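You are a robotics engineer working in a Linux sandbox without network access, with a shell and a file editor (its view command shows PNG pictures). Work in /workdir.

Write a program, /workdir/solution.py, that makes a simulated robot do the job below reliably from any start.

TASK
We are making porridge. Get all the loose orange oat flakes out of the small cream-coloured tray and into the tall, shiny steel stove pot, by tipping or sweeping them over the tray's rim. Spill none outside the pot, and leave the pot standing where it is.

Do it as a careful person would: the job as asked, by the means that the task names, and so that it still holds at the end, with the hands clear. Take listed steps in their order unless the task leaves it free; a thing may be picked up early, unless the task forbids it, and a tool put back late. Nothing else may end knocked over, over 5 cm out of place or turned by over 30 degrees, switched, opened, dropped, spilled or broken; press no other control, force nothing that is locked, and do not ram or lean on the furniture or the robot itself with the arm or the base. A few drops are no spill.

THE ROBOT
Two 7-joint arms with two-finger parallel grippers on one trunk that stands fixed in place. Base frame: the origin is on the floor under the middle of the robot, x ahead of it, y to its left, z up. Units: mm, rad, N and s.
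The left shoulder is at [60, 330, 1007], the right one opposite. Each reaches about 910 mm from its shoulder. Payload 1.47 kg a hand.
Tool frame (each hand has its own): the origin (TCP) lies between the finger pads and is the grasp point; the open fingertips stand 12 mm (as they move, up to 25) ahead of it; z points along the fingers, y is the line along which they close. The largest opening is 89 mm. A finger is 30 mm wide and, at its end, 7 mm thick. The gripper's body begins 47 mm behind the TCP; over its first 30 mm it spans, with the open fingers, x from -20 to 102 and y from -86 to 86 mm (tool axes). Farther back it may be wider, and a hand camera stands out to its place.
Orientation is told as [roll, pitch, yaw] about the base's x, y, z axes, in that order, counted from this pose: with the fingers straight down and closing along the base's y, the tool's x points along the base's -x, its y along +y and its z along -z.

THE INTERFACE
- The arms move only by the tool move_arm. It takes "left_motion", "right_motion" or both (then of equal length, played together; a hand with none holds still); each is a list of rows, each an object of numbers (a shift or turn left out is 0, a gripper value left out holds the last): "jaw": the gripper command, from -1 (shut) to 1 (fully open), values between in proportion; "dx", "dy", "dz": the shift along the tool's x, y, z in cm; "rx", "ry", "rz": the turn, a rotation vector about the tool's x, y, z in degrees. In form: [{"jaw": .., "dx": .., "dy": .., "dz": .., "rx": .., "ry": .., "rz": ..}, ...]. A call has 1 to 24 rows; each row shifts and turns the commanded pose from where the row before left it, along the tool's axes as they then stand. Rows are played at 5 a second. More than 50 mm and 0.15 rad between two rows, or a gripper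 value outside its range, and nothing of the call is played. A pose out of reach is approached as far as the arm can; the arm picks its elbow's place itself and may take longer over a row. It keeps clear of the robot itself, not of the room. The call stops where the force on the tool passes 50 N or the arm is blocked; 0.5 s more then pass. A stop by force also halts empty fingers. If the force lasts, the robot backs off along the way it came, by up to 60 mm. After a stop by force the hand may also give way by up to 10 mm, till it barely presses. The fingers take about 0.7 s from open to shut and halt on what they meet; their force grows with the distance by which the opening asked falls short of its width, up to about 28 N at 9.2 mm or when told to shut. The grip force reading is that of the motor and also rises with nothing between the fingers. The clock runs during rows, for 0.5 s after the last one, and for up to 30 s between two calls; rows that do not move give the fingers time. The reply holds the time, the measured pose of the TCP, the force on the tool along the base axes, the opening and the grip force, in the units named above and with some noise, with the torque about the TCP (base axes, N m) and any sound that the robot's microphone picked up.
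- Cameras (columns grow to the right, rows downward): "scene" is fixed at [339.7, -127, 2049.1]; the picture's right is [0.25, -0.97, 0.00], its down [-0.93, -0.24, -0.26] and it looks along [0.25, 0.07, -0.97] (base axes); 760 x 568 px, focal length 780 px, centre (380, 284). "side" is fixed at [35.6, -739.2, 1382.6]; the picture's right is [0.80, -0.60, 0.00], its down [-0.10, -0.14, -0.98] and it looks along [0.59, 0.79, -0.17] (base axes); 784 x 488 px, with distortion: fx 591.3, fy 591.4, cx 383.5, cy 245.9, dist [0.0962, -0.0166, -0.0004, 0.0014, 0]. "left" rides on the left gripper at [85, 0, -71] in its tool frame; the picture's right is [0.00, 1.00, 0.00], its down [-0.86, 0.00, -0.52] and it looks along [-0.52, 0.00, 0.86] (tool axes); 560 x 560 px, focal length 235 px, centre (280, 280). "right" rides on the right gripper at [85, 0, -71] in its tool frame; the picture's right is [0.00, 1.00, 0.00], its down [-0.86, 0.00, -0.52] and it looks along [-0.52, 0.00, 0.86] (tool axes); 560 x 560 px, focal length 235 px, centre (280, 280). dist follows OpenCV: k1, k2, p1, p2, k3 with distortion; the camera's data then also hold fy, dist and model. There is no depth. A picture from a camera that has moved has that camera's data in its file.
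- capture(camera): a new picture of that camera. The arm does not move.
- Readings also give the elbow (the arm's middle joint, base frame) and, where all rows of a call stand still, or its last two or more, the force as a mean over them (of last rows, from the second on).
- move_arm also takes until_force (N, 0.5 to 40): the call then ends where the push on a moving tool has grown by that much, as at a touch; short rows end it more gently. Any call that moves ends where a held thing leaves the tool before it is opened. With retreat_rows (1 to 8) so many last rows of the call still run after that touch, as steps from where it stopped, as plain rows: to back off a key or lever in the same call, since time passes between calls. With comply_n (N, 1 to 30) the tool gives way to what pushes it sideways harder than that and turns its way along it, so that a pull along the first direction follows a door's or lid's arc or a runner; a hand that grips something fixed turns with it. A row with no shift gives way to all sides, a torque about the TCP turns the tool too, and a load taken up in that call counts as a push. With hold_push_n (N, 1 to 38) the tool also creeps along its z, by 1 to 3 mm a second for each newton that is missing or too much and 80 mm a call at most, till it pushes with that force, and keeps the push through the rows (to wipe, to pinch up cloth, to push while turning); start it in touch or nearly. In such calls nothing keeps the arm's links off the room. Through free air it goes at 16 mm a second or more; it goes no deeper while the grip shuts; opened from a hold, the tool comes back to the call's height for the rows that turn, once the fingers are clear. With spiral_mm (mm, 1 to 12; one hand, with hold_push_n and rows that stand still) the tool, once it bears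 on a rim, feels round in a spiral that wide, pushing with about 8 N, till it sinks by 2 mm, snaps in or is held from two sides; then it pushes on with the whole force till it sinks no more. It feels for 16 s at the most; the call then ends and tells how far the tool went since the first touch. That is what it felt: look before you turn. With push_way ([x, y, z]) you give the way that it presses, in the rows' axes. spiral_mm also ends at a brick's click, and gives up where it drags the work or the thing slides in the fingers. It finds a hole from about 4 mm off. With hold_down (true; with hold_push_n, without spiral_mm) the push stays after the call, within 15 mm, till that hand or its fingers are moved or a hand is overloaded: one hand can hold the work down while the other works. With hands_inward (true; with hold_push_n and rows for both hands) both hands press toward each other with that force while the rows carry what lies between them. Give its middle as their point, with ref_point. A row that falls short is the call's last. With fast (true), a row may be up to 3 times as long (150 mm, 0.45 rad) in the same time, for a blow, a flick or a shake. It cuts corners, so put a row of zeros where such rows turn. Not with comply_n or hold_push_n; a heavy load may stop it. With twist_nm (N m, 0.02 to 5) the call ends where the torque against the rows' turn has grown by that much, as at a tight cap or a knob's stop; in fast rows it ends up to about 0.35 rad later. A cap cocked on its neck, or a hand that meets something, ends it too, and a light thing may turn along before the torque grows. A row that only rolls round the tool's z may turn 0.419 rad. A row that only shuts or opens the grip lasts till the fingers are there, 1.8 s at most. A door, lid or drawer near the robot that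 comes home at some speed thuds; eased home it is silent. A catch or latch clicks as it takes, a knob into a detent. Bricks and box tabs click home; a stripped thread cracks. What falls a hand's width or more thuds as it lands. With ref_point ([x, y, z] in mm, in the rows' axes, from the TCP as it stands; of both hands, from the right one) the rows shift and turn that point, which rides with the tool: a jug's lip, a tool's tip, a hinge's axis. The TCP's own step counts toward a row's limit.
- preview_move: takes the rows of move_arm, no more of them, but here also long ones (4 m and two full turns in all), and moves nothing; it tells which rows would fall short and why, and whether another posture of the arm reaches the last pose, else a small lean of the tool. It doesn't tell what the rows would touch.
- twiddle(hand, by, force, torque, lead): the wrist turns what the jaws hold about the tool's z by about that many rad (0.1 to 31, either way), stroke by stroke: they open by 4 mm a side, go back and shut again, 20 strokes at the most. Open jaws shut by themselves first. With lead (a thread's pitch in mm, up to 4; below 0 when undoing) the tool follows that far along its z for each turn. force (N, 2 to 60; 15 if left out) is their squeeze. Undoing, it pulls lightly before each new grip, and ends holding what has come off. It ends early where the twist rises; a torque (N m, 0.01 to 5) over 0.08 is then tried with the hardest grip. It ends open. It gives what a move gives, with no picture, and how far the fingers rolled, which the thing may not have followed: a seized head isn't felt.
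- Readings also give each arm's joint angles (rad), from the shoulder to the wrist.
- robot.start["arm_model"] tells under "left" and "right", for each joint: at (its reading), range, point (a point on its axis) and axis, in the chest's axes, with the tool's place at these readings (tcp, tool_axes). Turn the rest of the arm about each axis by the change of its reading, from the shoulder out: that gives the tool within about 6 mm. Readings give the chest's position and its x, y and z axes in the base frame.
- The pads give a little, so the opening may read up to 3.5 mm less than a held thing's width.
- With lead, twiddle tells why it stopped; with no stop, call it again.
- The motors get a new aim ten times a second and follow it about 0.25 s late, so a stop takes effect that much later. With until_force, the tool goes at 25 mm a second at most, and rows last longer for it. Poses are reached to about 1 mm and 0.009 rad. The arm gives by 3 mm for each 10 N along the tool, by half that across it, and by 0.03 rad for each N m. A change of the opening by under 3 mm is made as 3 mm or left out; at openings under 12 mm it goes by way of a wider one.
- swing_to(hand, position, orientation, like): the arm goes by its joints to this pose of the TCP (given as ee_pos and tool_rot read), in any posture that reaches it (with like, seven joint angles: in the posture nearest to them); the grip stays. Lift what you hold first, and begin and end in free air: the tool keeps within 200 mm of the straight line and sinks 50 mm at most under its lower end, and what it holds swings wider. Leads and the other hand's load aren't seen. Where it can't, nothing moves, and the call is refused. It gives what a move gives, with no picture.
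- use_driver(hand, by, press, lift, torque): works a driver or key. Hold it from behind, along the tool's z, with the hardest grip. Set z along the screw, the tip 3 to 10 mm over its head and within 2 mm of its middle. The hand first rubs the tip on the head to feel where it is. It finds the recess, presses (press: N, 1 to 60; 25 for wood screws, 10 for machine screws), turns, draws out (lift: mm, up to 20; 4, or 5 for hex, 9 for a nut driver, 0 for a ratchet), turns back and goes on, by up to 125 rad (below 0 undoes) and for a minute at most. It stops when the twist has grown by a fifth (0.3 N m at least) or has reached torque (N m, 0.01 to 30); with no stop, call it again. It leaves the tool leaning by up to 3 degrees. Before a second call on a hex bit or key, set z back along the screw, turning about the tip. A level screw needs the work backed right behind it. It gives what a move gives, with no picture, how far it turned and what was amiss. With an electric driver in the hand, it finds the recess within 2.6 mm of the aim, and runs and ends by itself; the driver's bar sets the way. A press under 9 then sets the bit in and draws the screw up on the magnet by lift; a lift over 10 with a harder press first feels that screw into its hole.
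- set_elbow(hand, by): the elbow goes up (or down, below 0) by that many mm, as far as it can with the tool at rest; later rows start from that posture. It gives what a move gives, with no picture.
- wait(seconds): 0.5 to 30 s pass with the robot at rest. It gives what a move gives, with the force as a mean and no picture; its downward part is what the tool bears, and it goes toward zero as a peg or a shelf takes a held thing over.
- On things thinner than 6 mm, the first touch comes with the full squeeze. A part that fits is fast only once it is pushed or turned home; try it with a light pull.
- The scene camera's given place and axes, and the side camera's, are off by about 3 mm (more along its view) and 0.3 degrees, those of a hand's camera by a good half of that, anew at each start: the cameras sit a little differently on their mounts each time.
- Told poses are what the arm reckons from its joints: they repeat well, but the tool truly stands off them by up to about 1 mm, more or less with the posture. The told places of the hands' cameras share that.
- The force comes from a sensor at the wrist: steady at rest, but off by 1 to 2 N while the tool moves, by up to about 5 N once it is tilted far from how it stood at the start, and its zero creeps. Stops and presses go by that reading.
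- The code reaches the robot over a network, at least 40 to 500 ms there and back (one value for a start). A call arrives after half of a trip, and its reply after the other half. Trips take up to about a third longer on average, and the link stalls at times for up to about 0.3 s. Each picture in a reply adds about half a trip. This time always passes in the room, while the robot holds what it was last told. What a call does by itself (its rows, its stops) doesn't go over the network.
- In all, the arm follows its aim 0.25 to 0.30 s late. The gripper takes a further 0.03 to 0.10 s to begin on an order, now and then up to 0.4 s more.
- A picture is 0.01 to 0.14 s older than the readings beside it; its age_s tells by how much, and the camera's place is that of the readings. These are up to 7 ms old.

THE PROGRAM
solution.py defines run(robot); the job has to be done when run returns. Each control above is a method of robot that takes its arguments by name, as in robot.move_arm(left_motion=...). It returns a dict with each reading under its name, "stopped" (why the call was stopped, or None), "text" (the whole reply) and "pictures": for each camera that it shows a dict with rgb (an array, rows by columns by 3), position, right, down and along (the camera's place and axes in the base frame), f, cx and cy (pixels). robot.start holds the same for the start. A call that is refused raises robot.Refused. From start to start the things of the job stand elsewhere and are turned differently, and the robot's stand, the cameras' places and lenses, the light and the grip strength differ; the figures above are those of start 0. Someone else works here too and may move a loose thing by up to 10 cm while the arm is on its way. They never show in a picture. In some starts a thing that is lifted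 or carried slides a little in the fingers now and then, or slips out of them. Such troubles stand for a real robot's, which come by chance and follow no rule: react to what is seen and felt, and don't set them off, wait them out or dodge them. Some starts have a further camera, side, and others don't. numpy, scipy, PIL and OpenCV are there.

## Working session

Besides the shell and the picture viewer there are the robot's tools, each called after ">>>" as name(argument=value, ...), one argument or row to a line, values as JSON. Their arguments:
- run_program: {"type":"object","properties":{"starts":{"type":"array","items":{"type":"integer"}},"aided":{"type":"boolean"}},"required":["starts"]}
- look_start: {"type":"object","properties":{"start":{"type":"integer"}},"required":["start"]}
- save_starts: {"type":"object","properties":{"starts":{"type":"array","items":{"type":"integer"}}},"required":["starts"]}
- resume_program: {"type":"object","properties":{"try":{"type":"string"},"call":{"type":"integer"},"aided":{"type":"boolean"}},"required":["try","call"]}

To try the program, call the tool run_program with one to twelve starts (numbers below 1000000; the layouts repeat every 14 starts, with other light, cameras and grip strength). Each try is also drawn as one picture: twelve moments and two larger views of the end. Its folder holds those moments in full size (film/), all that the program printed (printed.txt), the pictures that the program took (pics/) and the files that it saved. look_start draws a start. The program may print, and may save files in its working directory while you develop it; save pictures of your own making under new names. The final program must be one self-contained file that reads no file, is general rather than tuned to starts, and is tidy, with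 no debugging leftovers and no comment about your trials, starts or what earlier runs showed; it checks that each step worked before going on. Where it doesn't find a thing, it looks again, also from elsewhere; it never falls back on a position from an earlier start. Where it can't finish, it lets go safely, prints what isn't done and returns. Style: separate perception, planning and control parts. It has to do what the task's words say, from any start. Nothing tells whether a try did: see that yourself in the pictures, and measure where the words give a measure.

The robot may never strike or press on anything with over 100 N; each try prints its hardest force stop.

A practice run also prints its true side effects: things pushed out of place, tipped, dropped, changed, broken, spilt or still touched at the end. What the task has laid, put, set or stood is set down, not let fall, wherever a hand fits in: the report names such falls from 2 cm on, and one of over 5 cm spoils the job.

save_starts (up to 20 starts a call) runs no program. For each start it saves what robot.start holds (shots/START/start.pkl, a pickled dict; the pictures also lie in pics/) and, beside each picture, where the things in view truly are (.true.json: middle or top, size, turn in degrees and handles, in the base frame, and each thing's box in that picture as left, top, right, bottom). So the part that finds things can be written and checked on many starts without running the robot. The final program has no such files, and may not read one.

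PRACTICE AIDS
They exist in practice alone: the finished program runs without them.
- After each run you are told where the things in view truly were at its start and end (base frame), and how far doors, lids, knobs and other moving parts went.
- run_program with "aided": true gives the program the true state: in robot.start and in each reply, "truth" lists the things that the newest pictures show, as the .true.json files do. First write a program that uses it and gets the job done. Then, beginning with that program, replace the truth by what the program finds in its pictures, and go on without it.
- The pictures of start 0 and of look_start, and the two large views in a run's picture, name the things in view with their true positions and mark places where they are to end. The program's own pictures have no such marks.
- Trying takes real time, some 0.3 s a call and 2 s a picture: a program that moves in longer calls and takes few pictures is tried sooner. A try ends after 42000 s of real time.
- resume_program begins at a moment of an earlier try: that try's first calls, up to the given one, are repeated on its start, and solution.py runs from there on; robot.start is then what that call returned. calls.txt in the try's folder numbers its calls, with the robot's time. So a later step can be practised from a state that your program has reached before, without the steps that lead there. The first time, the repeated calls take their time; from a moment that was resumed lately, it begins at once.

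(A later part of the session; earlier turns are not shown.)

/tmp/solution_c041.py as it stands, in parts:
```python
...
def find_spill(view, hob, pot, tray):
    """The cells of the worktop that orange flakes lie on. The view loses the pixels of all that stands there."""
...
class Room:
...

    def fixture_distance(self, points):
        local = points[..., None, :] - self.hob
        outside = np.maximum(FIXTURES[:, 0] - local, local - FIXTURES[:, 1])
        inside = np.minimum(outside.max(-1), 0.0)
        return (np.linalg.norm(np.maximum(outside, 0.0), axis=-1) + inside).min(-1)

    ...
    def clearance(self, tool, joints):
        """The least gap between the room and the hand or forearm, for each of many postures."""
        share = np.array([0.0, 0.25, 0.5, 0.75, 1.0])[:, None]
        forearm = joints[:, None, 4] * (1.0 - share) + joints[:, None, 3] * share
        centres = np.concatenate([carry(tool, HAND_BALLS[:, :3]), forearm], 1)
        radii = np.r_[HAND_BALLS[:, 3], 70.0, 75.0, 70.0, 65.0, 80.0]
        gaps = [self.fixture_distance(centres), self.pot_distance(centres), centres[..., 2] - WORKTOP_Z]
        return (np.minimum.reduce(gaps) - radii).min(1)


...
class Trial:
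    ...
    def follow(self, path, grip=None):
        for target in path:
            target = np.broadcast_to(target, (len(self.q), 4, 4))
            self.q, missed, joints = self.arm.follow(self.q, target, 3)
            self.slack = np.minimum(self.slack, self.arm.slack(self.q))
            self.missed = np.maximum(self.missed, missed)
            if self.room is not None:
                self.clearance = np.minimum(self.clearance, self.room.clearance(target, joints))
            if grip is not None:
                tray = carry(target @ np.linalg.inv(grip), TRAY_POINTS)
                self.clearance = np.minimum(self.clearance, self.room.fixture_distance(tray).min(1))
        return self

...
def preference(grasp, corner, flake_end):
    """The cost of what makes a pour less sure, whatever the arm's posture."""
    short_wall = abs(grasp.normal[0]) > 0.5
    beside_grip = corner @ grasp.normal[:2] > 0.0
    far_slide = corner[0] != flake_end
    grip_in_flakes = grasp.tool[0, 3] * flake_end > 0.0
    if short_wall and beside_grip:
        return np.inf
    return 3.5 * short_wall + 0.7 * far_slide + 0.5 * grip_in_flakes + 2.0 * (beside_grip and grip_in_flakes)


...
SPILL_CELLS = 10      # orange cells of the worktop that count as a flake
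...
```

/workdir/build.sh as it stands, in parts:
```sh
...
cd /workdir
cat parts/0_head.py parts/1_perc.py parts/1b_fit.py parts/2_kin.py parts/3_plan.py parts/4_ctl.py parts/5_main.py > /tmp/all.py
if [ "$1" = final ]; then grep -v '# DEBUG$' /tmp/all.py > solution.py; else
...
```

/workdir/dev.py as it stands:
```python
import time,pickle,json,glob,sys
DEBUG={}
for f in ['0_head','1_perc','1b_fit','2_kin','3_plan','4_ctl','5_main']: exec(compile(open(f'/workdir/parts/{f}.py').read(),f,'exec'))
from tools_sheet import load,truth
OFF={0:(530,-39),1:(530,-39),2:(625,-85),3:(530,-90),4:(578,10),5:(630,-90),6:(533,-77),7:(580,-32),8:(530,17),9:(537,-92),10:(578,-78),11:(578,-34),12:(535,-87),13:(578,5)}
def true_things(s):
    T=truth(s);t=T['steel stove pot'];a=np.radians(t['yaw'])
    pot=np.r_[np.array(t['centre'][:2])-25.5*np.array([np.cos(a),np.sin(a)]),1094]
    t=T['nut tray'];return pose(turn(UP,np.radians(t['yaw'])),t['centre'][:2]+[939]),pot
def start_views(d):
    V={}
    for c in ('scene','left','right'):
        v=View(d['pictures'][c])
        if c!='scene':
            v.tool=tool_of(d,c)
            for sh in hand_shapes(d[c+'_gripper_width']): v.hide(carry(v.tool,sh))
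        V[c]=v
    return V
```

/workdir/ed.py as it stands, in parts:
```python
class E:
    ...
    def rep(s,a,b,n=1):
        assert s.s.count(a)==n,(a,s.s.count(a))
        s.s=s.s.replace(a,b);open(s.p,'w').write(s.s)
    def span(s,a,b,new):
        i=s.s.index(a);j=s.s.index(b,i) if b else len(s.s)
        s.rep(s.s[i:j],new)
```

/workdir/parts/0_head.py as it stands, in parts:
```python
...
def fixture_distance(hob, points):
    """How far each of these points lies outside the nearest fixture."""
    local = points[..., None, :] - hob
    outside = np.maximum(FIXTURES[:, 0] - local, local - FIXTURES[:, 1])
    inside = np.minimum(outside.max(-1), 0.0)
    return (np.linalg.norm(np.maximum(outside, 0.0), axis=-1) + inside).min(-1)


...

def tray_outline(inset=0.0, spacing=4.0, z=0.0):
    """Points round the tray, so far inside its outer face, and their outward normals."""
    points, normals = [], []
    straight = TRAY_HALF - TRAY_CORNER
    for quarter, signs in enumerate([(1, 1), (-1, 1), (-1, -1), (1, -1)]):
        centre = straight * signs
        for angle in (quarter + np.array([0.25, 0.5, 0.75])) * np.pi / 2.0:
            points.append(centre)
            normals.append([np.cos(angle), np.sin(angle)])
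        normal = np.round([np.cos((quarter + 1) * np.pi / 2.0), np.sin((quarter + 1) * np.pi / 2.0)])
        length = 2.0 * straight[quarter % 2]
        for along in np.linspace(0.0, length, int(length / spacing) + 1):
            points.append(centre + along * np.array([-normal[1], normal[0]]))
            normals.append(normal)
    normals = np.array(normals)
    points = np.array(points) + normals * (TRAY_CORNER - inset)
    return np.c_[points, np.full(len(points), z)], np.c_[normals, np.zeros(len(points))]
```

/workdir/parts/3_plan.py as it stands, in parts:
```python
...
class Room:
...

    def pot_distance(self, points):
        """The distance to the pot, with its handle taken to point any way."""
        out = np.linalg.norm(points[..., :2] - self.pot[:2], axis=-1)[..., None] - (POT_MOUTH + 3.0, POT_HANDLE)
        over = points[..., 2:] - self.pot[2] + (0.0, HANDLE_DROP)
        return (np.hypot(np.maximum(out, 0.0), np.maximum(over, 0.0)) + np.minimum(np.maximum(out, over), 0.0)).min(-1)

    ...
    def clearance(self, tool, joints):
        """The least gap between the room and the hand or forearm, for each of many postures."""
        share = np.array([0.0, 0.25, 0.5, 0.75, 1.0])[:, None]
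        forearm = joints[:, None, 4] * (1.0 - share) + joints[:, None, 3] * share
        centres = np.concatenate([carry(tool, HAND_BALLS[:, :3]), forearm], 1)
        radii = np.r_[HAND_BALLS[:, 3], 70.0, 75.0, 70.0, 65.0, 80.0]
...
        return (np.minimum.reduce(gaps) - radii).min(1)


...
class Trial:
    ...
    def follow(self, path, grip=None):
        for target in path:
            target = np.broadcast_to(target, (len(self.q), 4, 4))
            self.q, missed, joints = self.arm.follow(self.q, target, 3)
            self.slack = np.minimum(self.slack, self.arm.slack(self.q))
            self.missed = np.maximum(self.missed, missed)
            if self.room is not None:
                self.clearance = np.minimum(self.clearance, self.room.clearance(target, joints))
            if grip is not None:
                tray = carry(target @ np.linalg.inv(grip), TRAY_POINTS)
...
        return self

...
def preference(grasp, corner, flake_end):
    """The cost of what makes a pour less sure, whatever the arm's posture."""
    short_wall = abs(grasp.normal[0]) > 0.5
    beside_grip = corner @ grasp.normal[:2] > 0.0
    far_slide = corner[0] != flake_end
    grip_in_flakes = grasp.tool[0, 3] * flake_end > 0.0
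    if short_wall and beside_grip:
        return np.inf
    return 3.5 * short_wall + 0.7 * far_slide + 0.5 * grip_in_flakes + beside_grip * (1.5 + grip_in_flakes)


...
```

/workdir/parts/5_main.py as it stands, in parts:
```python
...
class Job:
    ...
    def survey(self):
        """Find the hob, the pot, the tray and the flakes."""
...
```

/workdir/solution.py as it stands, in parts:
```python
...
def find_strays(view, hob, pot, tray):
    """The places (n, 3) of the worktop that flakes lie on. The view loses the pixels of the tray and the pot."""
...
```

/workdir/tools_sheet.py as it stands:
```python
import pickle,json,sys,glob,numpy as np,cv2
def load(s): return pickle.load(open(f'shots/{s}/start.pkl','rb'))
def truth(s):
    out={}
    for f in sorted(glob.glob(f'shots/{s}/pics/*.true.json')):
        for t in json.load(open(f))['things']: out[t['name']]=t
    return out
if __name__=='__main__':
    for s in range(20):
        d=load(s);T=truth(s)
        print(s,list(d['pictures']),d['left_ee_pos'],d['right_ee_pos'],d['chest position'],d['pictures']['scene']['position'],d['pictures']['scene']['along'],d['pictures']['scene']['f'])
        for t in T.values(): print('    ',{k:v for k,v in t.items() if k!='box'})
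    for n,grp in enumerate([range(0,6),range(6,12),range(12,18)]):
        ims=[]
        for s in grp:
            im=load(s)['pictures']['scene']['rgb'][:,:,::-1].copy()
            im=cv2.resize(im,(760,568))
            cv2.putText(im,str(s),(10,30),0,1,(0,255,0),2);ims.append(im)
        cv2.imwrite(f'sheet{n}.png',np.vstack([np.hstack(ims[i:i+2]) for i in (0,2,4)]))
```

```bash
cd /workdir; cp -r parts parts_v4_tidy; for f in 0_head 1_perc 1b_fit; do diff parts_v3/$f.py parts/$f.py; done; sed -n '/^class Job/,$p' parts_v3/5_main.py; sed -n '1,/def approach/p' parts_v3/5_main.py; diff parts_v3/4_ctl.py parts/4_ctl.py
```

```text
5a6
> A flake that has got onto the worktop is laid back in the tray and tipped in with the rest.
95a97,110
> 
> 
> def fixture_distance(hob, points):
>     """How far each of these points lies outside the nearest fixture."""
>     local = points[..., None, :] - hob
>     outside = np.maximum(FIXTURES[:, 0] - local, local - FIXTURES[:, 1])
>     inside = np.minimum(outside.max(-1), 0.0)
>     return (np.linalg.norm(np.maximum(outside, 0.0), axis=-1) + inside).min(-1)
> 
> 
> def tray_distance(trays, points):
>     """How far each of these points lies outside the standing tray, or outside each of a stack of them."""
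>     outside = np.abs(carry(np.linalg.inv(trays), points)[..., :2]) - TRAY_HALF
>     return np.linalg.norm(np.maximum(outside, 0.0), axis=-1)
118c118
<     free = (local[..., 0] > -20.0) & (np.abs(local[..., 1]) < 430.0)
---
>     free = (local[..., 0] > -36.0) & (np.abs(local[..., 1]) < 430.0)
164,165c164,165
< def find_spill(view, hob, pot, tray):
<     """The cells of the worktop that orange flakes lie on. The view loses the pixels of all that stands there."""
---
> def find_strays(view, hob, pot, tray):
>     """The places (n, 3) of the worktop that flakes lie on. The view loses the pixels of the tray and the pot."""
169,171c169,170
<     for low, high in FIXTURES[1:]:
<         view.hide(hob + box_corners(*np.c_[low - 15.0, high + 15.0].clip(-800.0, 800.0)))
<     pixels = view.project(np.dstack([CELLS, np.full(CELLS.shape[:2], WORKTOP_Z)]))
---
>     cells = np.dstack([CELLS, np.full(CELLS.shape[:2], WORKTOP_Z)])
>     pixels = view.project(cells + UP * 2.0)
175,176c174,179
<     DEBUG.update(spill=np.where((red > 0.3) & view.sees(pixels) & open_cells(hob), red - blue, 0))  # DEBUG
<     return CELLS[ndimage.binary_opening(orange, np.ones((2, 2)))]
---
>     labels, count = ndimage.label(ndimage.binary_opening(orange, np.ones((2, 2))))
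>     patches = [cells[labels == label] for label in range(1, count + 1)]
>     DEBUG.update(patches=[len(patch) for patch in patches])  # DEBUG
>     places = np.reshape([patch.mean(0) for patch in patches if len(patch) > 6], (-1, 3))
>     sight_lines = np.linspace(places, view.frame[:3, 3], 100)
>     return places[fixture_distance(hob, sight_lines).min(0) > 15.0]
class Job:
    """Looks at the room, takes the next step, and looks again until the job is done."""

    def __init__(self, robot):
        self.body = Body(robot)
        self.arms = {hand: Arm(robot.start, hand) for hand in HANDS}
        self.parked, self.setbacks = set(), []
        self.room = self.tray = self.home = None
        self.flake_end, self.emptied, self.spilt = 0.0, False, False

    def do(self):
        for _ in range(10):
            self.survey()
            plan = self.next_step()
            print("plan", *(() if plan is None else (plan.hand, plan.grasp.normal, plan.grasp.ahead, np.degrees([plan.grasp.lean, plan.roll]).round(), round(plan.cost, 2), plan.pour or plan.goal[:2, 3])))  # DEBUG
            if plan is None:
                return
            self.park(*(hand for hand in HANDS if hand != plan.hand))
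            self.parked.discard(plan.hand)
            try:
                Handling(self, plan).carry_out()
            except Upset as upset:
                self.setbacks.append((plan.hand, plan.grasp.site))
                print(f"Looking again: {upset}.")
            self.park(plan.hand)
        raise Unfinished("it went wrong too often")

    def park(self, *hands):
        for hand in hands:
            if hand not in self.parked:
                self.body.try_move(hand, parking_way(self.arms[hand], self.body.posture(hand)), BRISK)
                self.parked.add(hand)

    def views(self):
        """Views of the hob from ever more places."""
        for camera in ("scene", *HANDS):
            yield self.body.view(camera)
        for hand in HANDS:
            self.park(*HANDS)
            yield self.body.view("scene")
            self.parked.discard(hand)
            self.body.try_move(hand, lookout_way(self.arms[hand], self.body.posture(hand)), BRISK)
            view = self.body.view(hand)
            self.park(hand)
            yield view

    def survey(self):
        """Find the hob, the pot, the tray and the flakes."""
        hob = self.room and self.room.hob
        tray = pot = None
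        views, searched = [], 0
        for view in self.views():
            views.append(view)
            hob = find_hob(views) if hob is None else hob
            if hob is None:
                continue
            for fresh in views[searched:]:
                tray = self.seek_tray(fresh, hob) if tray is None else tray
                pot = find_pot(fresh, hob, open_cells(hob)) if pot is None else pot
            searched = len(views)
            if tray is not None and pot is not None:
                self.room = Room(hob, pot)
                self.spilt = self.emptied and len(find_spill(view, hob, pot, tray)) >= SPILL_CELLS
                print("survey", len(views), self.emptied, self.spilt, hob, pot.round(1), tray[:2, 3].round(1), np.degrees(heading_of(tray)).round(1), self.flake_end, DEBUG["tint"])  # DEBUG
                return
        raise Unfinished(f"the {'hob' if hob is None else 'tray' if tray is None else 'pot'} was not found")

    def seek_tray(self, view, hob):
        """Note where the tray stands and at which end its flakes lie; gives its pose, or None."""
        tray = find_tray(view, open_cells(hob))
        if tray is None:
            return None
        self.tray = tray if self.tray is None else turned_like(tray, self.tray)
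        flakes = find_flakes(view, self.tray)
        self.emptied = self.emptied and len(flakes) < FLAKE_AREA
        self.flake_end = np.sign(flakes[:, 0].mean()) if len(flakes) >= FLAKE_AREA else 0.0
        return self.tray

    def confirm_pot(self, view):
        """Make sure that the pot is not seen elsewhere, in this view or else in the scene camera's."""
        pot = follow_pot(view, self.room.hob, self.room.pot)
        if pot is None:
            pot = follow_pot(self.body.view("scene"), self.room.hob, self.room.pot)
        print("confirm pot", None if pot is None else pot.round(1), DEBUG["rim"])  # DEBUG
        if pot is not None and np.linalg.norm(pot - self.room.pot) > 25.0:
            raise Upset("the pot is not where it was")

    def note_home(self, tray):
        """The tray belongs where it is first taken up."""
        if self.home is None:
            self.home = standing_tray(*tray[:2, 3], heading_of(tray))

    def next_step(self):
        """The plan for what is to be done next, or None when all is done."""
        postures = {hand: self.body.posture(hand) for hand in HANDS}
        planner = Planner(self.arms, postures, self.room, self.flake_end, self.setbacks)
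        if not self.emptied:
            plan = planner.next_step(self.tray)
            if plan is None:
                raise Unfinished("no way was found to tip the tray into the pot")
            return plan
        if self.home is None or tray_shift(self.tray, self.home) < 35.0:
            return None
        plan = cheapest(planner.transfers(self.tray, self.home[None]))
        if plan is None:
            raise Unfinished("no way was found to put the tray back")
        return plan


def run(robot):
    job = Job(robot)
    try:
        job.do()
    except (Unfinished, robot.Refused) as trouble:
        undone = "the tray and the pot are not seen in their places" if job.emptied else "the tray is not emptied"
        print(f"Not done: {undone}, as {trouble}.")
        return
    if job.spilt:
        print("Not done: the tray is empty and back in its place, but some flakes lie outside the pot.")
    else:
        print("Done: the flakes are in the pot and the tray is back in its place.")
APPROACH_OPENING = 28.0
LEAST_DEPTH = 11.0    # how far the fingers must reach down the wall for a pour to begin
FLAKE_AREA = 15       # square mm of orange in the tray that count as a flake
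SPILL_CELLS = 10      # orange cells of the worktop that count as a flake
POUR_STAGES = np.radians([55.0, 70.0, 80.0, 92.0, 104.0, 118.0])
UTMOST_TILTS = np.radians([155.0, 150.0, 145.0, 140.0])


def tray_shift(a, b):
    """How far any corner of the tray lies from where it does in the other pose."""
    corners = box_corners(*np.outer(TRAY_HALF, (-1, 1)), (0.0,))
    return np.linalg.norm(carry(a, corners) - carry(b, corners), axis=1).max()


def turned_like(tray, other):
    """Of the two frames that fit the tray, the one whose x points the way of the other's."""
    return tray if tray[:3, 0] @ other[:3, 0] > 0.0 else tray @ pose(turn(UP, np.pi))


class Handling:
    """One hand takes the tray, pours from it or moves it, and sets it down."""

    def __init__(self, job, plan):
        self.job, self.body, self.plan = job, job.body, plan
        self.hand, self.arm = plan.hand, job.arms[plan.hand]
        self.grip = plan.grasp.tool
        self.poured = False

    @property
    def tool(self):
        return self.body.tool(self.hand)

    @property
    def posture(self):
        return self.body.posture(self.hand)

    @property
    def holding(self):
        return TRAY_WALL - 2.2 < self.body.opening(self.hand) < APPROACH_OPENING / 2.0

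    @property
    def tray(self):
        """The pose of the tray while it is held."""
        return self.tool @ np.linalg.inv(self.grip)

    def try_move(self, path, speed, **options):
        return self.body.try_move(self.hand, path, speed, **options)

    def move(self, path, speed, **options):
        trouble = self.try_move(path, speed, **options)
        if trouble:
            raise Upset(trouble)

    def carry_out(self):
        self.approach()
        try:
            self.take()
            if self.plan.pour is None:
                self.skim(self.plan.goal)
            else:
                self.empty()
        finally:
            self.let_go()

    def approach(self):
101,102c101,102
<     def set_jaws(self, hand, opening):
<         self.play(hand, [{"jaw": 2.0 * opening / MAX_OPENING - 1.0}, {}, {}])
---
>     def set_jaws(self, hand, *openings):
>         self.play(hand, [{"jaw": 2.0 * opening / MAX_OPENING - 1.0} for opening in openings] + [{}, {}])
```

```bash
cd /workdir; cp parts_v3/{3_plan,4_ctl,5_main}.py parts/; python3 - <<'EOF'
from ed import E
e=E('parts/0_head.py')
e.rep("A flake that has got onto the worktop is laid back in the tray and tipped in with the rest.\n","")
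e.span('def tray_distance','def tray_outline','')
e=E('parts/3_plan.py')
e.span('    def fixture_distance(self, points):','    def pot_distance','')
e.rep('self.fixture_distance(centres)','fixture_distance(self.hob, centres)')
e.rep('self.room.fixture_distance(tray)','fixture_distance(self.room.hob, tray)')
e.rep('2.0 * (beside_grip and grip_in_flakes)','beside_grip * (1.5 + grip_in_flakes)')
e=E('parts/5_main.py')
e.rep("SPILL_CELLS = 10      # orange cells of the worktop that count as a flake\n","")
e.rep("self.spilt = self.emptied and len(find_spill(view, hob, pot, tray)) >= SPILL_CELLS","self.spilt |= len(find_strays(view, hob, pot, tray)) > 0")
e.rep("        for _ in range(10):\n            self.survey()","        for _ in range(MOST_STEPS):\n            self.survey()")
e.rep("POUR_STAGES =","MOST_STEPS = 14\nPOUR_STAGES =")
EOF
./build.sh final; diff /tmp/solution_c041.py solution.py; awk 'length>120' solution.py; grep -n "DEBUG\|dprint\|inject\|TESTS" solution.py; python3 -m pyflakes solution.py 2>&1 | head; sed -n '/def let_go/,/^class Job/p' solution.py
```

```text
1430 solution.py
97a98,105
> def fixture_distance(hob, points):
>     """How far each of these points lies outside the nearest fixture."""
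>     local = points[..., None, :] - hob
>     outside = np.maximum(FIXTURES[:, 0] - local, local - FIXTURES[:, 1])
>     inside = np.minimum(outside.max(-1), 0.0)
>     return (np.linalg.norm(np.maximum(outside, 0.0), axis=-1) + inside).min(-1)
> 
> 
234c242
<     free = (local[..., 0] > -20.0) & (np.abs(local[..., 1]) < 430.0)
---
>     free = (local[..., 0] > -36.0) & (np.abs(local[..., 1]) < 430.0)
456,457c464,465
< def find_spill(view, hob, pot, tray):
<     """The cells of the worktop that orange flakes lie on. The view loses the pixels of all that stands there."""
---
> def find_strays(view, hob, pot, tray):
>     """The places (n, 3) of the worktop that flakes lie on. The view loses the pixels of the tray and the pot."""
461,463c469,470
<     for low, high in FIXTURES[1:]:
<         view.hide(hob + box_corners(*np.c_[low - 15.0, high + 15.0].clip(-800.0, 800.0)))
<     pixels = view.project(np.dstack([CELLS, np.full(CELLS.shape[:2], WORKTOP_Z)]))
---
>     cells = np.dstack([CELLS, np.full(CELLS.shape[:2], WORKTOP_Z)])
>     pixels = view.project(cells + UP * 2.0)
467c474,478
<     return CELLS[ndimage.binary_opening(orange, np.ones((2, 2)))]
---
>     labels, count = ndimage.label(ndimage.binary_opening(orange, np.ones((2, 2))))
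>     patches = [cells[labels == label] for label in range(1, count + 1)]
>     places = np.reshape([patch.mean(0) for patch in patches if len(patch) > 6], (-1, 3))
>     sight_lines = np.linspace(places, view.frame[:3, 3], 100)
>     return places[fixture_distance(hob, sight_lines).min(0) > 15.0]
597,602d607
<     def fixture_distance(self, points):
<         local = points[..., None, :] - self.hob
<         outside = np.maximum(FIXTURES[:, 0] - local, local - FIXTURES[:, 1])
<         inside = np.minimum(outside.max(-1), 0.0)
<         return (np.linalg.norm(np.maximum(outside, 0.0), axis=-1) + inside).min(-1)
< 
618c623
<         gaps = [self.fixture_distance(centres), self.pot_distance(centres), centres[..., 2] - WORKTOP_Z]
---
>         gaps = [fixture_distance(self.hob, centres), self.pot_distance(centres), centres[..., 2] - WORKTOP_Z]
776c781
<                 self.clearance = np.minimum(self.clearance, self.room.fixture_distance(tray).min(1))
---
>                 self.clearance = np.minimum(self.clearance, fixture_distance(self.room.hob, tray).min(1))
845c850
<     return 3.5 * short_wall + 0.7 * far_slide + 0.5 * grip_in_flakes + 2.0 * (beside_grip and grip_in_flakes)
---
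>     return 3.5 * short_wall + 0.7 * far_slide + 0.5 * grip_in_flakes + beside_grip * (1.5 + grip_in_flakes)
1062c1067
< SPILL_CELLS = 10      # orange cells of the worktop that count as a flake
---
> MOST_STEPS = 14
1319c1324
<         for _ in range(10):
---
>         for _ in range(MOST_STEPS):
1369c1374
<                 self.spilt = self.emptied and len(find_spill(view, hob, pot, tray)) >= SPILL_CELLS
---
>                 self.spilt |= len(find_strays(view, hob, pot, tray)) > 0
python3.13: No module named pyflakes
    def let_go(self):
        """Set the tray down if it is held, open the fingers and take the hand straight up."""
        if self.holding:
            self.set_down()
        self.body.set_jaws(self.hand, APPROACH_OPENING)
        rise = max(self.job.room.carry_height - self.tool[2, 3], 10.0)
        way_up = [shifted(self.tool, UP * min(rise, HOVER)), drawn_in(self.arm, shifted(self.tool, UP * rise))]
        self.try_move(way_up, STEADY)


class Job:
```

```bash
cd /workdir; ls shots | tr '\n' ' '; cat > t35.py <<'EOF'
from dev import *
import os
for s in sorted(int(x) for x in os.listdir('shots')):
    d=load(s);tray,pot=true_things(s);hob=np.r_[OFF[s%14],904.]
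    V=start_views(d)
    o={c:find_strays(v,hob,pot,tray).round().tolist() for c,v in V.items()}
    if any(o.values()): print(s,o)
print('done')
EOF
python3 t35.py
```

```text
0 1 10 11 12 13 14 15 16 17 18 19 2 20 200 201 202 203 204 205 206 207 208 209 21 210 211 212 213 214 215 216 217 218 219 22 220 221 222 223 224 225 226 227 228 229 23 230 231 232 233 234 235 236 237 238 239 24 240 241 242 243 244 245 246 247 248 249 25 250 251 252 253 254 255 256 257 258 259 26 27 28 29 3 30 31 32 323 33 34 340 35 36 37 38 39 4 5 6 7 8 9 done
```

>>> run_program(
  starts=[378,379,380,381,382,383,384,385,386,387,388,389],
)

```text
start 378: the program ran to its end; ended at 135 s after 51 calls; force stops 0; side effects: none; picture: runs/027_start378/film.png
truly, at the start (base frame, mm): nut tray middle [669.0, 135.0, 921.0], turned 80.0 degrees; steel stove pot middle [678.0, -226.0, 999.0], turned 0.0 degrees
truly, at the end (base frame, mm): nut tray middle [668.0, 135.0, 921.0], turned 80.0 degrees; steel stove pot middle [678.0, -226.0, 999.0], turned 0.0 degrees; capsule coffee machine capsule lid middle [735.0, -540.0, 1184.0], turned to -0.0 degrees (shut 0.0, open 75.0)
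truly, parts that move: hob front left dial turns from -165 (shut) to 0 (open) degrees: 0 at the start, 0 to 0 on the way, 0 at the end; hob back left dial turns from -165 (shut) to 0 (open) degrees: 0 at the start, 0 to 0 on the way, 0 at the end; hob back right dial turns from -165 (shut) to 0 (open) degrees: 0 at the start, 0 to 0 on the way, 0 at the end; hob front right dial turns from -165 (shut) to 0 (open) degrees: 0 at the start, 0 to 0 on the way, 0 at the end; cooker hood pull-out screen slides from 0 (shut) to 160 (open) mm: 0 at the start, 0 to 0 on the way, 0 at the end; capsule coffee machine capsule lid turns from 0 (shut) to 75 (open) degrees: -0 at the start, -0 to -0 on the way, -0 at the end
Done: the flakes are in the pot and the tray is back in its place.

start 379: the program ran to its end; ended at 117 s after 48 calls; force stops 0; side effects: none; picture: runs/027_start379/film.png
truly, at the start (base frame, mm): nut tray middle [634.0, 158.0, 921.0], turned 177.0 degrees; steel stove pot middle [651.0, -119.0, 999.0], turned 164.0 degrees
truly, at the end (base frame, mm): nut tray middle [634.0, 157.0, 921.0], turned 177.0 degrees; steel stove pot middle [651.0, -119.0, 999.0], turned 164.0 degrees; capsule coffee machine capsule lid middle [735.0, -540.0, 1184.0], turned to -0.0 degrees (shut 0.0, open 75.0)
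truly, parts that move: hob front left dial turns from -165 (shut) to 0 (open) degrees: 0 at the start, 0 to 0 on the way, 0 at the end; hob back left dial turns from -165 (shut) to 0 (open) degrees: 0 at the start, 0 to 0 on the way, 0 at the end; hob back right dial turns from -165 (shut) to 0 (open) degrees: 0 at the start, 0 to 0 on the way, 0 at the end; hob front right dial turns from -165 (shut) to 0 (open) degrees: 0 at the start, 0 to 0 on the way, 0 at the end; cooker hood pull-out screen slides from 0 (shut) to 160 (open) mm: 0 at the start, 0 to 0 on the way, 0 at the end; capsule coffee machine capsule lid turns from 0 (shut) to 75 (open) degrees: -0 at the start, -0 to -0 on the way, -0 at the end; capsule coffee machine espresso key slides from 0 (shut) to 2 (open) mm: -0 at the start, -0 to -0 on the way, -0 at the end
Done: the flakes are in the pot and the tray is back in its place.

start 380: the program ran to its end; ended at 122 s after 49 calls; force stops 0; side effects: none; picture: runs/027_start380/film.png
truly, at the start (base frame, mm): nut tray middle [700.0, 103.0, 921.0], turned -15.0 degrees; steel stove pot middle [752.0, -232.0, 999.0], turned -152.0 degrees
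truly, at the end (base frame, mm): nut tray middle [699.0, 104.0, 921.0], turned -15.0 degrees; steel stove pot middle [752.0, -232.0, 999.0], turned -152.0 degrees
truly, parts that move: hob front left dial turns from -165 (shut) to 0 (open) degrees: 0 at the start, 0 to 0 on the way, 0 at the end; hob back left dial turns from -165 (shut) to 0 (open) degrees: 0 at the start, 0 to 0 on the way, 0 at the end; hob back right dial turns from -165 (shut) to 0 (open) degrees: 0 at the start, 0 to 0 on the way, 0 at the end; hob front right dial turns from -165 (shut) to 0 (open) degrees: 0 at the start, 0 to 0 on the way, 0 at the end; capsule coffee machine capsule lid turns from 0 (shut) to 75 (open) degrees: -0 at the start, -0 to -0 on the way, -0 at the end; capsule coffee machine espresso key slides from 0 (shut) to 2 (open) mm: -0 at the start, -0 to -0 on the way, -0 at the end; cooker hood pull-out screen slides from 0 (shut) to 160 (open) mm: 0 at the start, 0 to 0 on the way, 0 at the end
Done: the flakes are in the pot and the tray is back in its place.

start 381: the program ran to its end; ended at 118 s after 50 calls; force stops 0; side effects: none; picture: runs/027_start381/film.png
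truly, at the start (base frame, mm): nut tray middle [645.0, 152.0, 921.0], turned 8.0 degrees; steel stove pot middle [745.0, -156.0, 999.0], turned -85.0 degrees
truly, at the end (base frame, mm): nut tray middle [644.0, 154.0, 921.0], turned 8.0 degrees; steel stove pot middle [745.0, -156.0, 999.0], turned -85.0 degrees; capsule coffee machine capsule lid middle [735.0, -590.0, 1184.0], turned to -0.0 degrees (shut 0.0, open 75.0)
truly, parts that move: hob front left dial turns from -165 (shut) to 0 (open) degrees: 0 at the start, 0 to 0 on the way, 0 at the end; hob back left dial turns from -165 (shut) to 0 (open) degrees: 0 at the start, 0 to 0 on the way, 0 at the end; hob back right dial turns from -165 (shut) to 0 (open) degrees: 0 at the start, 0 to 0 on the way, 0 at the end; hob front right dial turns from -165 (shut) to 0 (open) degrees: 0 at the start, 0 to 0 on the way, 0 at the end; cooker hood pull-out screen slides from 0 (shut) to 160 (open) mm: 0 at the start, 0 to 0 on the way, 0 at the end; capsule coffee machine capsule lid turns from 0 (shut) to 75 (open) degrees: -0 at the start, -0 to -0 on the way, -0 at the end
Done: the flakes are in the pot and the tray is back in its place.

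start 382: the program ran to its end; ended at 222 s after 94 calls; force stops 0; side effects: none; picture: runs/027_start382/film.png
truly, at the start (base frame, mm): nut tray middle [643.0, 226.0, 921.0], turned -51.0 degrees; steel stove pot middle [740.0, -126.0, 999.0], turned -83.0 degrees
truly, at the end (base frame, mm): nut tray middle [643.0, 226.0, 921.0], turned -52.0 degrees; steel stove pot middle [740.0, -126.0, 999.0], turned -83.0 degrees
truly, parts that move: hob front left dial turns from -165 (shut) to 0 (open) degrees: 0 at the start, 0 to 0 on the way, 0 at the end; hob back left dial turns from -165 (shut) to 0 (open) degrees: 0 at the start, 0 to 0 on the way, 0 at the end; hob back right dial turns from -165 (shut) to 0 (open) degrees: 0 at the start, 0 to 0 on the way, 0 at the end; hob front right dial turns from -165 (shut) to 0 (open) degrees: 0 at the start, 0 to 0 on the way, 0 at the end; capsule coffee machine capsule lid turns from 0 (shut) to 75 (open) degrees: -0 at the start, -0 to -0 on the way, -0 at the end; cooker hood pull-out screen slides from 0 (shut) to 160 (open) mm: 0 at the start, 0 to 0 on the way, 0 at the end; capsule coffee machine espresso key slides from 0 (shut) to 2 (open) mm: -0 at the start, -0 to -0 on the way, -0 at the end
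Done: the flakes are in the pot and the tray is back in its place.

start 383: the program ran to its end; ended at 133 s after 53 calls; force stops 0; side effects: none; picture: runs/027_start383/film.png
truly, at the start (base frame, mm): nut tray middle [752.0, -3.0, 921.0], turned 52.0 degrees; steel stove pot middle [780.0, -282.0, 999.0], turned 3.0 degrees
truly, at the end (base frame, mm): nut tray middle [752.0, -4.0, 921.0], turned 52.0 degrees; steel stove pot middle [780.0, -282.0, 999.0], turned 3.0 degrees
truly, parts that move: hob front left dial turns from -165 (shut) to 0 (open) degrees: 0 at the start, 0 to 0 on the way, 0 at the end; hob back left dial turns from -165 (shut) to 0 (open) degrees: 0 at the start, 0 to 0 on the way, 0 at the end; hob back right dial turns from -165 (shut) to 0 (open) degrees: 0 at the start, 0 to 0 on the way, 0 at the end; hob front right dial turns from -165 (shut) to 0 (open) degrees: 0 at the start, 0 to 0 on the way, 0 at the end; capsule coffee machine capsule lid turns from 0 (shut) to 75 (open) degrees: -0 at the start, -0 to -0 on the way, -0 at the end; cooker hood pull-out screen slides from 0 (shut) to 160 (open) mm: 0 at the start, 0 to 0 on the way, 0 at the end; capsule coffee machine espresso key slides from 0 (shut) to 2 (open) mm: -0 at the start, -0 to -0 on the way, -0 at the end; capsule coffee machine lungo key slides from 0 (shut) to 2 (open) mm: -0 at the start, -0 to -0 on the way, -0 at the end
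Done: the flakes are in the pot and the tray is back in its place.

start 384: the program ran to its end; ended at 116 s after 49 calls; force stops 0; side effects: none; picture: runs/027_start384/film.png
truly, at the start (base frame, mm): nut tray middle [678.0, 111.0, 921.0], turned -111.0 degrees; steel stove pot middle [642.0, -202.0, 999.0], turned -81.0 degrees
truly, at the end (base frame, mm): nut tray middle [679.0, 110.0, 921.0], turned -111.0 degrees; steel stove pot middle [642.0, -202.0, 999.0], turned -81.0 degrees; capsule coffee machine capsule lid middle [735.0, -590.0, 1184.0], turned to -0.0 degrees (shut 0.0, open 75.0)
truly, parts that move: hob front left dial turns from -165 (shut) to 0 (open) degrees: 0 at the start, 0 to 0 on the way, 0 at the end; hob back left dial turns from -165 (shut) to 0 (open) degrees: 0 at the start, 0 to 0 on the way, 0 at the end; hob back right dial turns from -165 (shut) to 0 (open) degrees: 0 at the start, 0 to 0 on the way, 0 at the end; hob front right dial turns from -165 (shut) to 0 (open) degrees: 0 at the start, 0 to 0 on the way, 0 at the end; cooker hood pull-out screen slides from 0 (shut) to 160 (open) mm: 0 at the start, 0 to 0 on the way, 0 at the end; capsule coffee machine capsule lid turns from 0 (shut) to 75 (open) degrees: -0 at the start, -0 to -0 on the way, -0 at the end
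Done: the flakes are in the pot and the tray is back in its place.

start 385: the program ran to its end; ended at 137 s after 49 calls; force stops 0; side effects: none; picture: runs/027_start385/film.png
truly, at the start (base frame, mm): nut tray middle [699.0, 110.0, 921.0], turned 87.0 degrees; steel stove pot middle [690.0, -85.0, 999.0], turned 5.0 degrees
truly, at the end (base frame, mm): nut tray middle [698.0, 111.0, 921.0], turned 87.0 degrees; steel stove pot middle [690.0, -85.0, 999.0], turned 5.0 degrees
truly, parts that move: hob front left dial turns from -165 (shut) to 0 (open) degrees: 0 at the start, 0 to 0 on the way, 0 at the end; hob back left dial turns from -165 (shut) to 0 (open) degrees: 0 at the start, 0 to 0 on the way, 0 at the end; hob back right dial turns from -165 (shut) to 0 (open) degrees: 0 at the start, 0 to 0 on the way, 0 at the end; hob front right dial turns from -165 (shut) to 0 (open) degrees: 0 at the start, 0 to 0 on the way, 0 at the end; cooker hood pull-out screen slides from 0 (shut) to 160 (open) mm: 0 at the start, 0 to 0 on the way, 0 at the end; capsule coffee machine capsule lid turns from 0 (shut) to 75 (open) degrees: -0 at the start, -0 to -0 on the way, -0 at the end
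Done: the flakes are in the pot and the tray is back in its place.

start 386: the program ran to its end; ended at 215 s after 92 calls; force stops 0; side effects: none; picture: runs/027_start386/film.png
truly, at the start (base frame, mm): nut tray middle [644.0, 166.0, 921.0], turned -65.0 degrees; steel stove pot middle [718.0, -87.0, 999.0], turned -132.0 degrees
truly, at the end (base frame, mm): nut tray middle [642.0, 166.0, 921.0], turned -65.0 degrees; steel stove pot middle [718.0, -87.0, 999.0], turned -132.0 degrees; capsule coffee machine capsule lid middle [735.0, -490.0, 1184.0], turned to -0.0 degrees (shut 0.0, open 75.0)
truly, parts that move: capsule coffee machine capsule lid turns from 0 (shut) to 75 (open) degrees: -0 at the start, -0 to -0 on the way, -0 at the end; hob front left dial turns from -165 (shut) to 0 (open) degrees: 0 at the start, 0 to 0 on the way, 0 at the end; hob back left dial turns from -165 (shut) to 0 (open) degrees: 0 at the start, 0 to 0 on the way, 0 at the end; hob back right dial turns from -165 (shut) to 0 (open) degrees: 0 at the start, 0 to 0 on the way, 0 at the end; hob front right dial turns from -165 (shut) to 0 (open) degrees: 0 at the start, 0 to 0 on the way, 0 at the end; cooker hood pull-out screen slides from 0 (shut) to 160 (open) mm: 0 at the start, 0 to 0 on the way, 0 at the end
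Done: the flakes are in the pot and the tray is back in its place.

start 387: the program ran to its end; ended at 131 s after 48 calls; force stops 0; side effects: none; picture: runs/027_start387/film.png
truly, at the start (base frame, mm): nut tray middle [637.0, 100.0, 921.0], turned -67.0 degrees; steel stove pot middle [665.0, -258.0, 999.0], turned 15.0 degrees
truly, at the end (base frame, mm): nut tray middle [637.0, 100.0, 921.0], turned -67.0 degrees; steel stove pot middle [665.0, -258.0, 999.0], turned 15.0 degrees; capsule coffee machine capsule lid middle [735.0, -590.0, 1184.0], turned to -0.0 degrees (shut 0.0, open 75.0)
truly, parts that move: hob front left dial turns from -165 (shut) to 0 (open) degrees: 0 at the start, 0 to 0 on the way, 0 at the end; hob back left dial turns from -165 (shut) to 0 (open) degrees: 0 at the start, 0 to 0 on the way, 0 at the end; hob back right dial turns from -165 (shut) to 0 (open) degrees: 0 at the start, 0 to 0 on the way, 0 at the end; hob front right dial turns from -165 (shut) to 0 (open) degrees: 0 at the start, 0 to 0 on the way, 0 at the end; cooker hood pull-out screen slides from 0 (shut) to 160 (open) mm: 0 at the start, 0 to 0 on the way, 0 at the end; capsule coffee machine capsule lid turns from 0 (shut) to 75 (open) degrees: -0 at the start, -0 to -0 on the way, -0 at the end; capsule coffee machine espresso key slides from 0 (shut) to 2 (open) mm: -0 at the start, -0 to -0 on the way, -0 at the end
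Done: the flakes are in the pot and the tray is back in its place.

start 388: the program ran to its end; ended at 117 s after 50 calls; force stops 0; side effects: none; picture: runs/027_start388/film.png
truly, at the start (base frame, mm): nut tray middle [687.0, 100.0, 921.0], turned 22.0 degrees; steel stove pot middle [735.0, -149.0, 999.0], turned -42.0 degrees
truly, at the end (base frame, mm): nut tray middle [688.0, 100.0, 921.0], turned 22.0 degrees; steel stove pot middle [735.0, -149.0, 999.0], turned -42.0 degrees
truly, parts that move: hob front left dial turns from -165 (shut) to 0 (open) degrees: 0 at the start, 0 to 0 on the way, 0 at the end; hob back left dial turns from -165 (shut) to 0 (open) degrees: 0 at the start, 0 to 0 on the way, 0 at the end; hob back right dial turns from -165 (shut) to 0 (open) degrees: 0 at the start, 0 to 0 on the way, 0 at the end; hob front right dial turns from -165 (shut) to 0 (open) degrees: 0 at the start, 0 to 0 on the way, 0 at the end; cooker hood pull-out screen slides from 0 (shut) to 160 (open) mm: 0 at the start, 0 to 0 on the way, 0 at the end; capsule coffee machine capsule lid turns from 0 (shut) to 75 (open) degrees: -0 at the start, -0 to -0 on the way, -0 at the end; capsule coffee machine espresso key slides from 0 (shut) to 2 (open) mm: -0 at the start, -0 to -0 on the way, -0 at the end
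Done: the flakes are in the pot and the tray is back in its place.

start 389: the program ran to its end; ended at 215 s after 85 calls; force stops 0; side effects: none; picture: runs/027_start389/film.png
truly, at the start (base frame, mm): nut tray middle [733.0, 130.0, 921.0], turned 72.0 degrees; steel stove pot middle [702.0, -89.0, 999.0], turned -162.0 degrees
truly, at the end (base frame, mm): nut tray middle [714.0, 134.0, 921.0], turned 40.0 degrees; steel stove pot middle [702.0, -89.0, 999.0], turned -162.0 degrees
truly, parts that move: hob front left dial turns from -165 (shut) to 0 (open) degrees: 0 at the start, 0 to 0 on the way, 0 at the end; hob back left dial turns from -165 (shut) to 0 (open) degrees: 0 at the start, 0 to 0 on the way, 0 at the end; hob back right dial turns from -165 (shut) to 0 (open) degrees: 0 at the start, 0 to 0 on the way, 0 at the end; hob front right dial turns from -165 (shut) to 0 (open) degrees: 0 at the start, 0 to 0 on the way, 0 at the end; cooker hood pull-out screen slides from 0 (shut) to 160 (open) mm: 0 at the start, 0 to 0 on the way, 0 at the end
Looking again: the tray is not where it was.
Not done: the tray and the pot are not seen in their places, as no way was found to put the tray back.
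```

```bash
cd /workdir; cp solution.py /tmp/solution_v5.py; cp -r parts parts_v5; ls runs/027_start389/pics | grep png | tr '\n' ' '; cat runs/027_start389/calls.txt | tail -32 | tr '\n' ';'
```

```text
000_left.png 000_right.png 000_scene.png 000_side.png 001_scene.png 008_left.png 009_scene.png 011_left.png 015_left.png 017_left.png 020_left.png 021_left.png 023_left.png 032_scene.png 037_right.png 038_scene.png 040_right.png 044_right.png 046_right.png 049_right.png 053_right.png 057_right.png 060_right.png 062_right.png 065_right.png 067_right.png 072_right.png 076_right.png 080_right.png 085_right.png 087_right.png 095_scene.png 100_left.png 101_scene.png 103_left.png 109_scene.png 54 128.4 s move_arm;55 128.7 s capture;56 133.6 s move_arm;57 138.2 s move_arm;58 138.5 s capture;59 144.6 s move_arm;60 153.1 s move_arm;61 153.4 s capture;62 157.8 s move_arm;63 161.6 s move_arm;64 164.8 s move_arm;65 165.1 s capture;66 168.0 s move_arm;67 168.3 s capture;68 171.0 s move_arm;69 172.6 s move_arm;70 176.0 s move_arm;71 180.2 s move_arm;72 184.2 s move_arm;73 184.5 s capture;74 188.7 s move_arm;75 192.7 s move_arm;76 196.9 s move_arm;77 197.2 s capture;78 197.9 s capture;79 201.2 s move_arm;80 201.5 s capture;81 203.2 s move_arm;82 206.2 s move_arm;83 210.4 s move_arm;84 214.4 s move_arm;85 214.6 s capture;
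```

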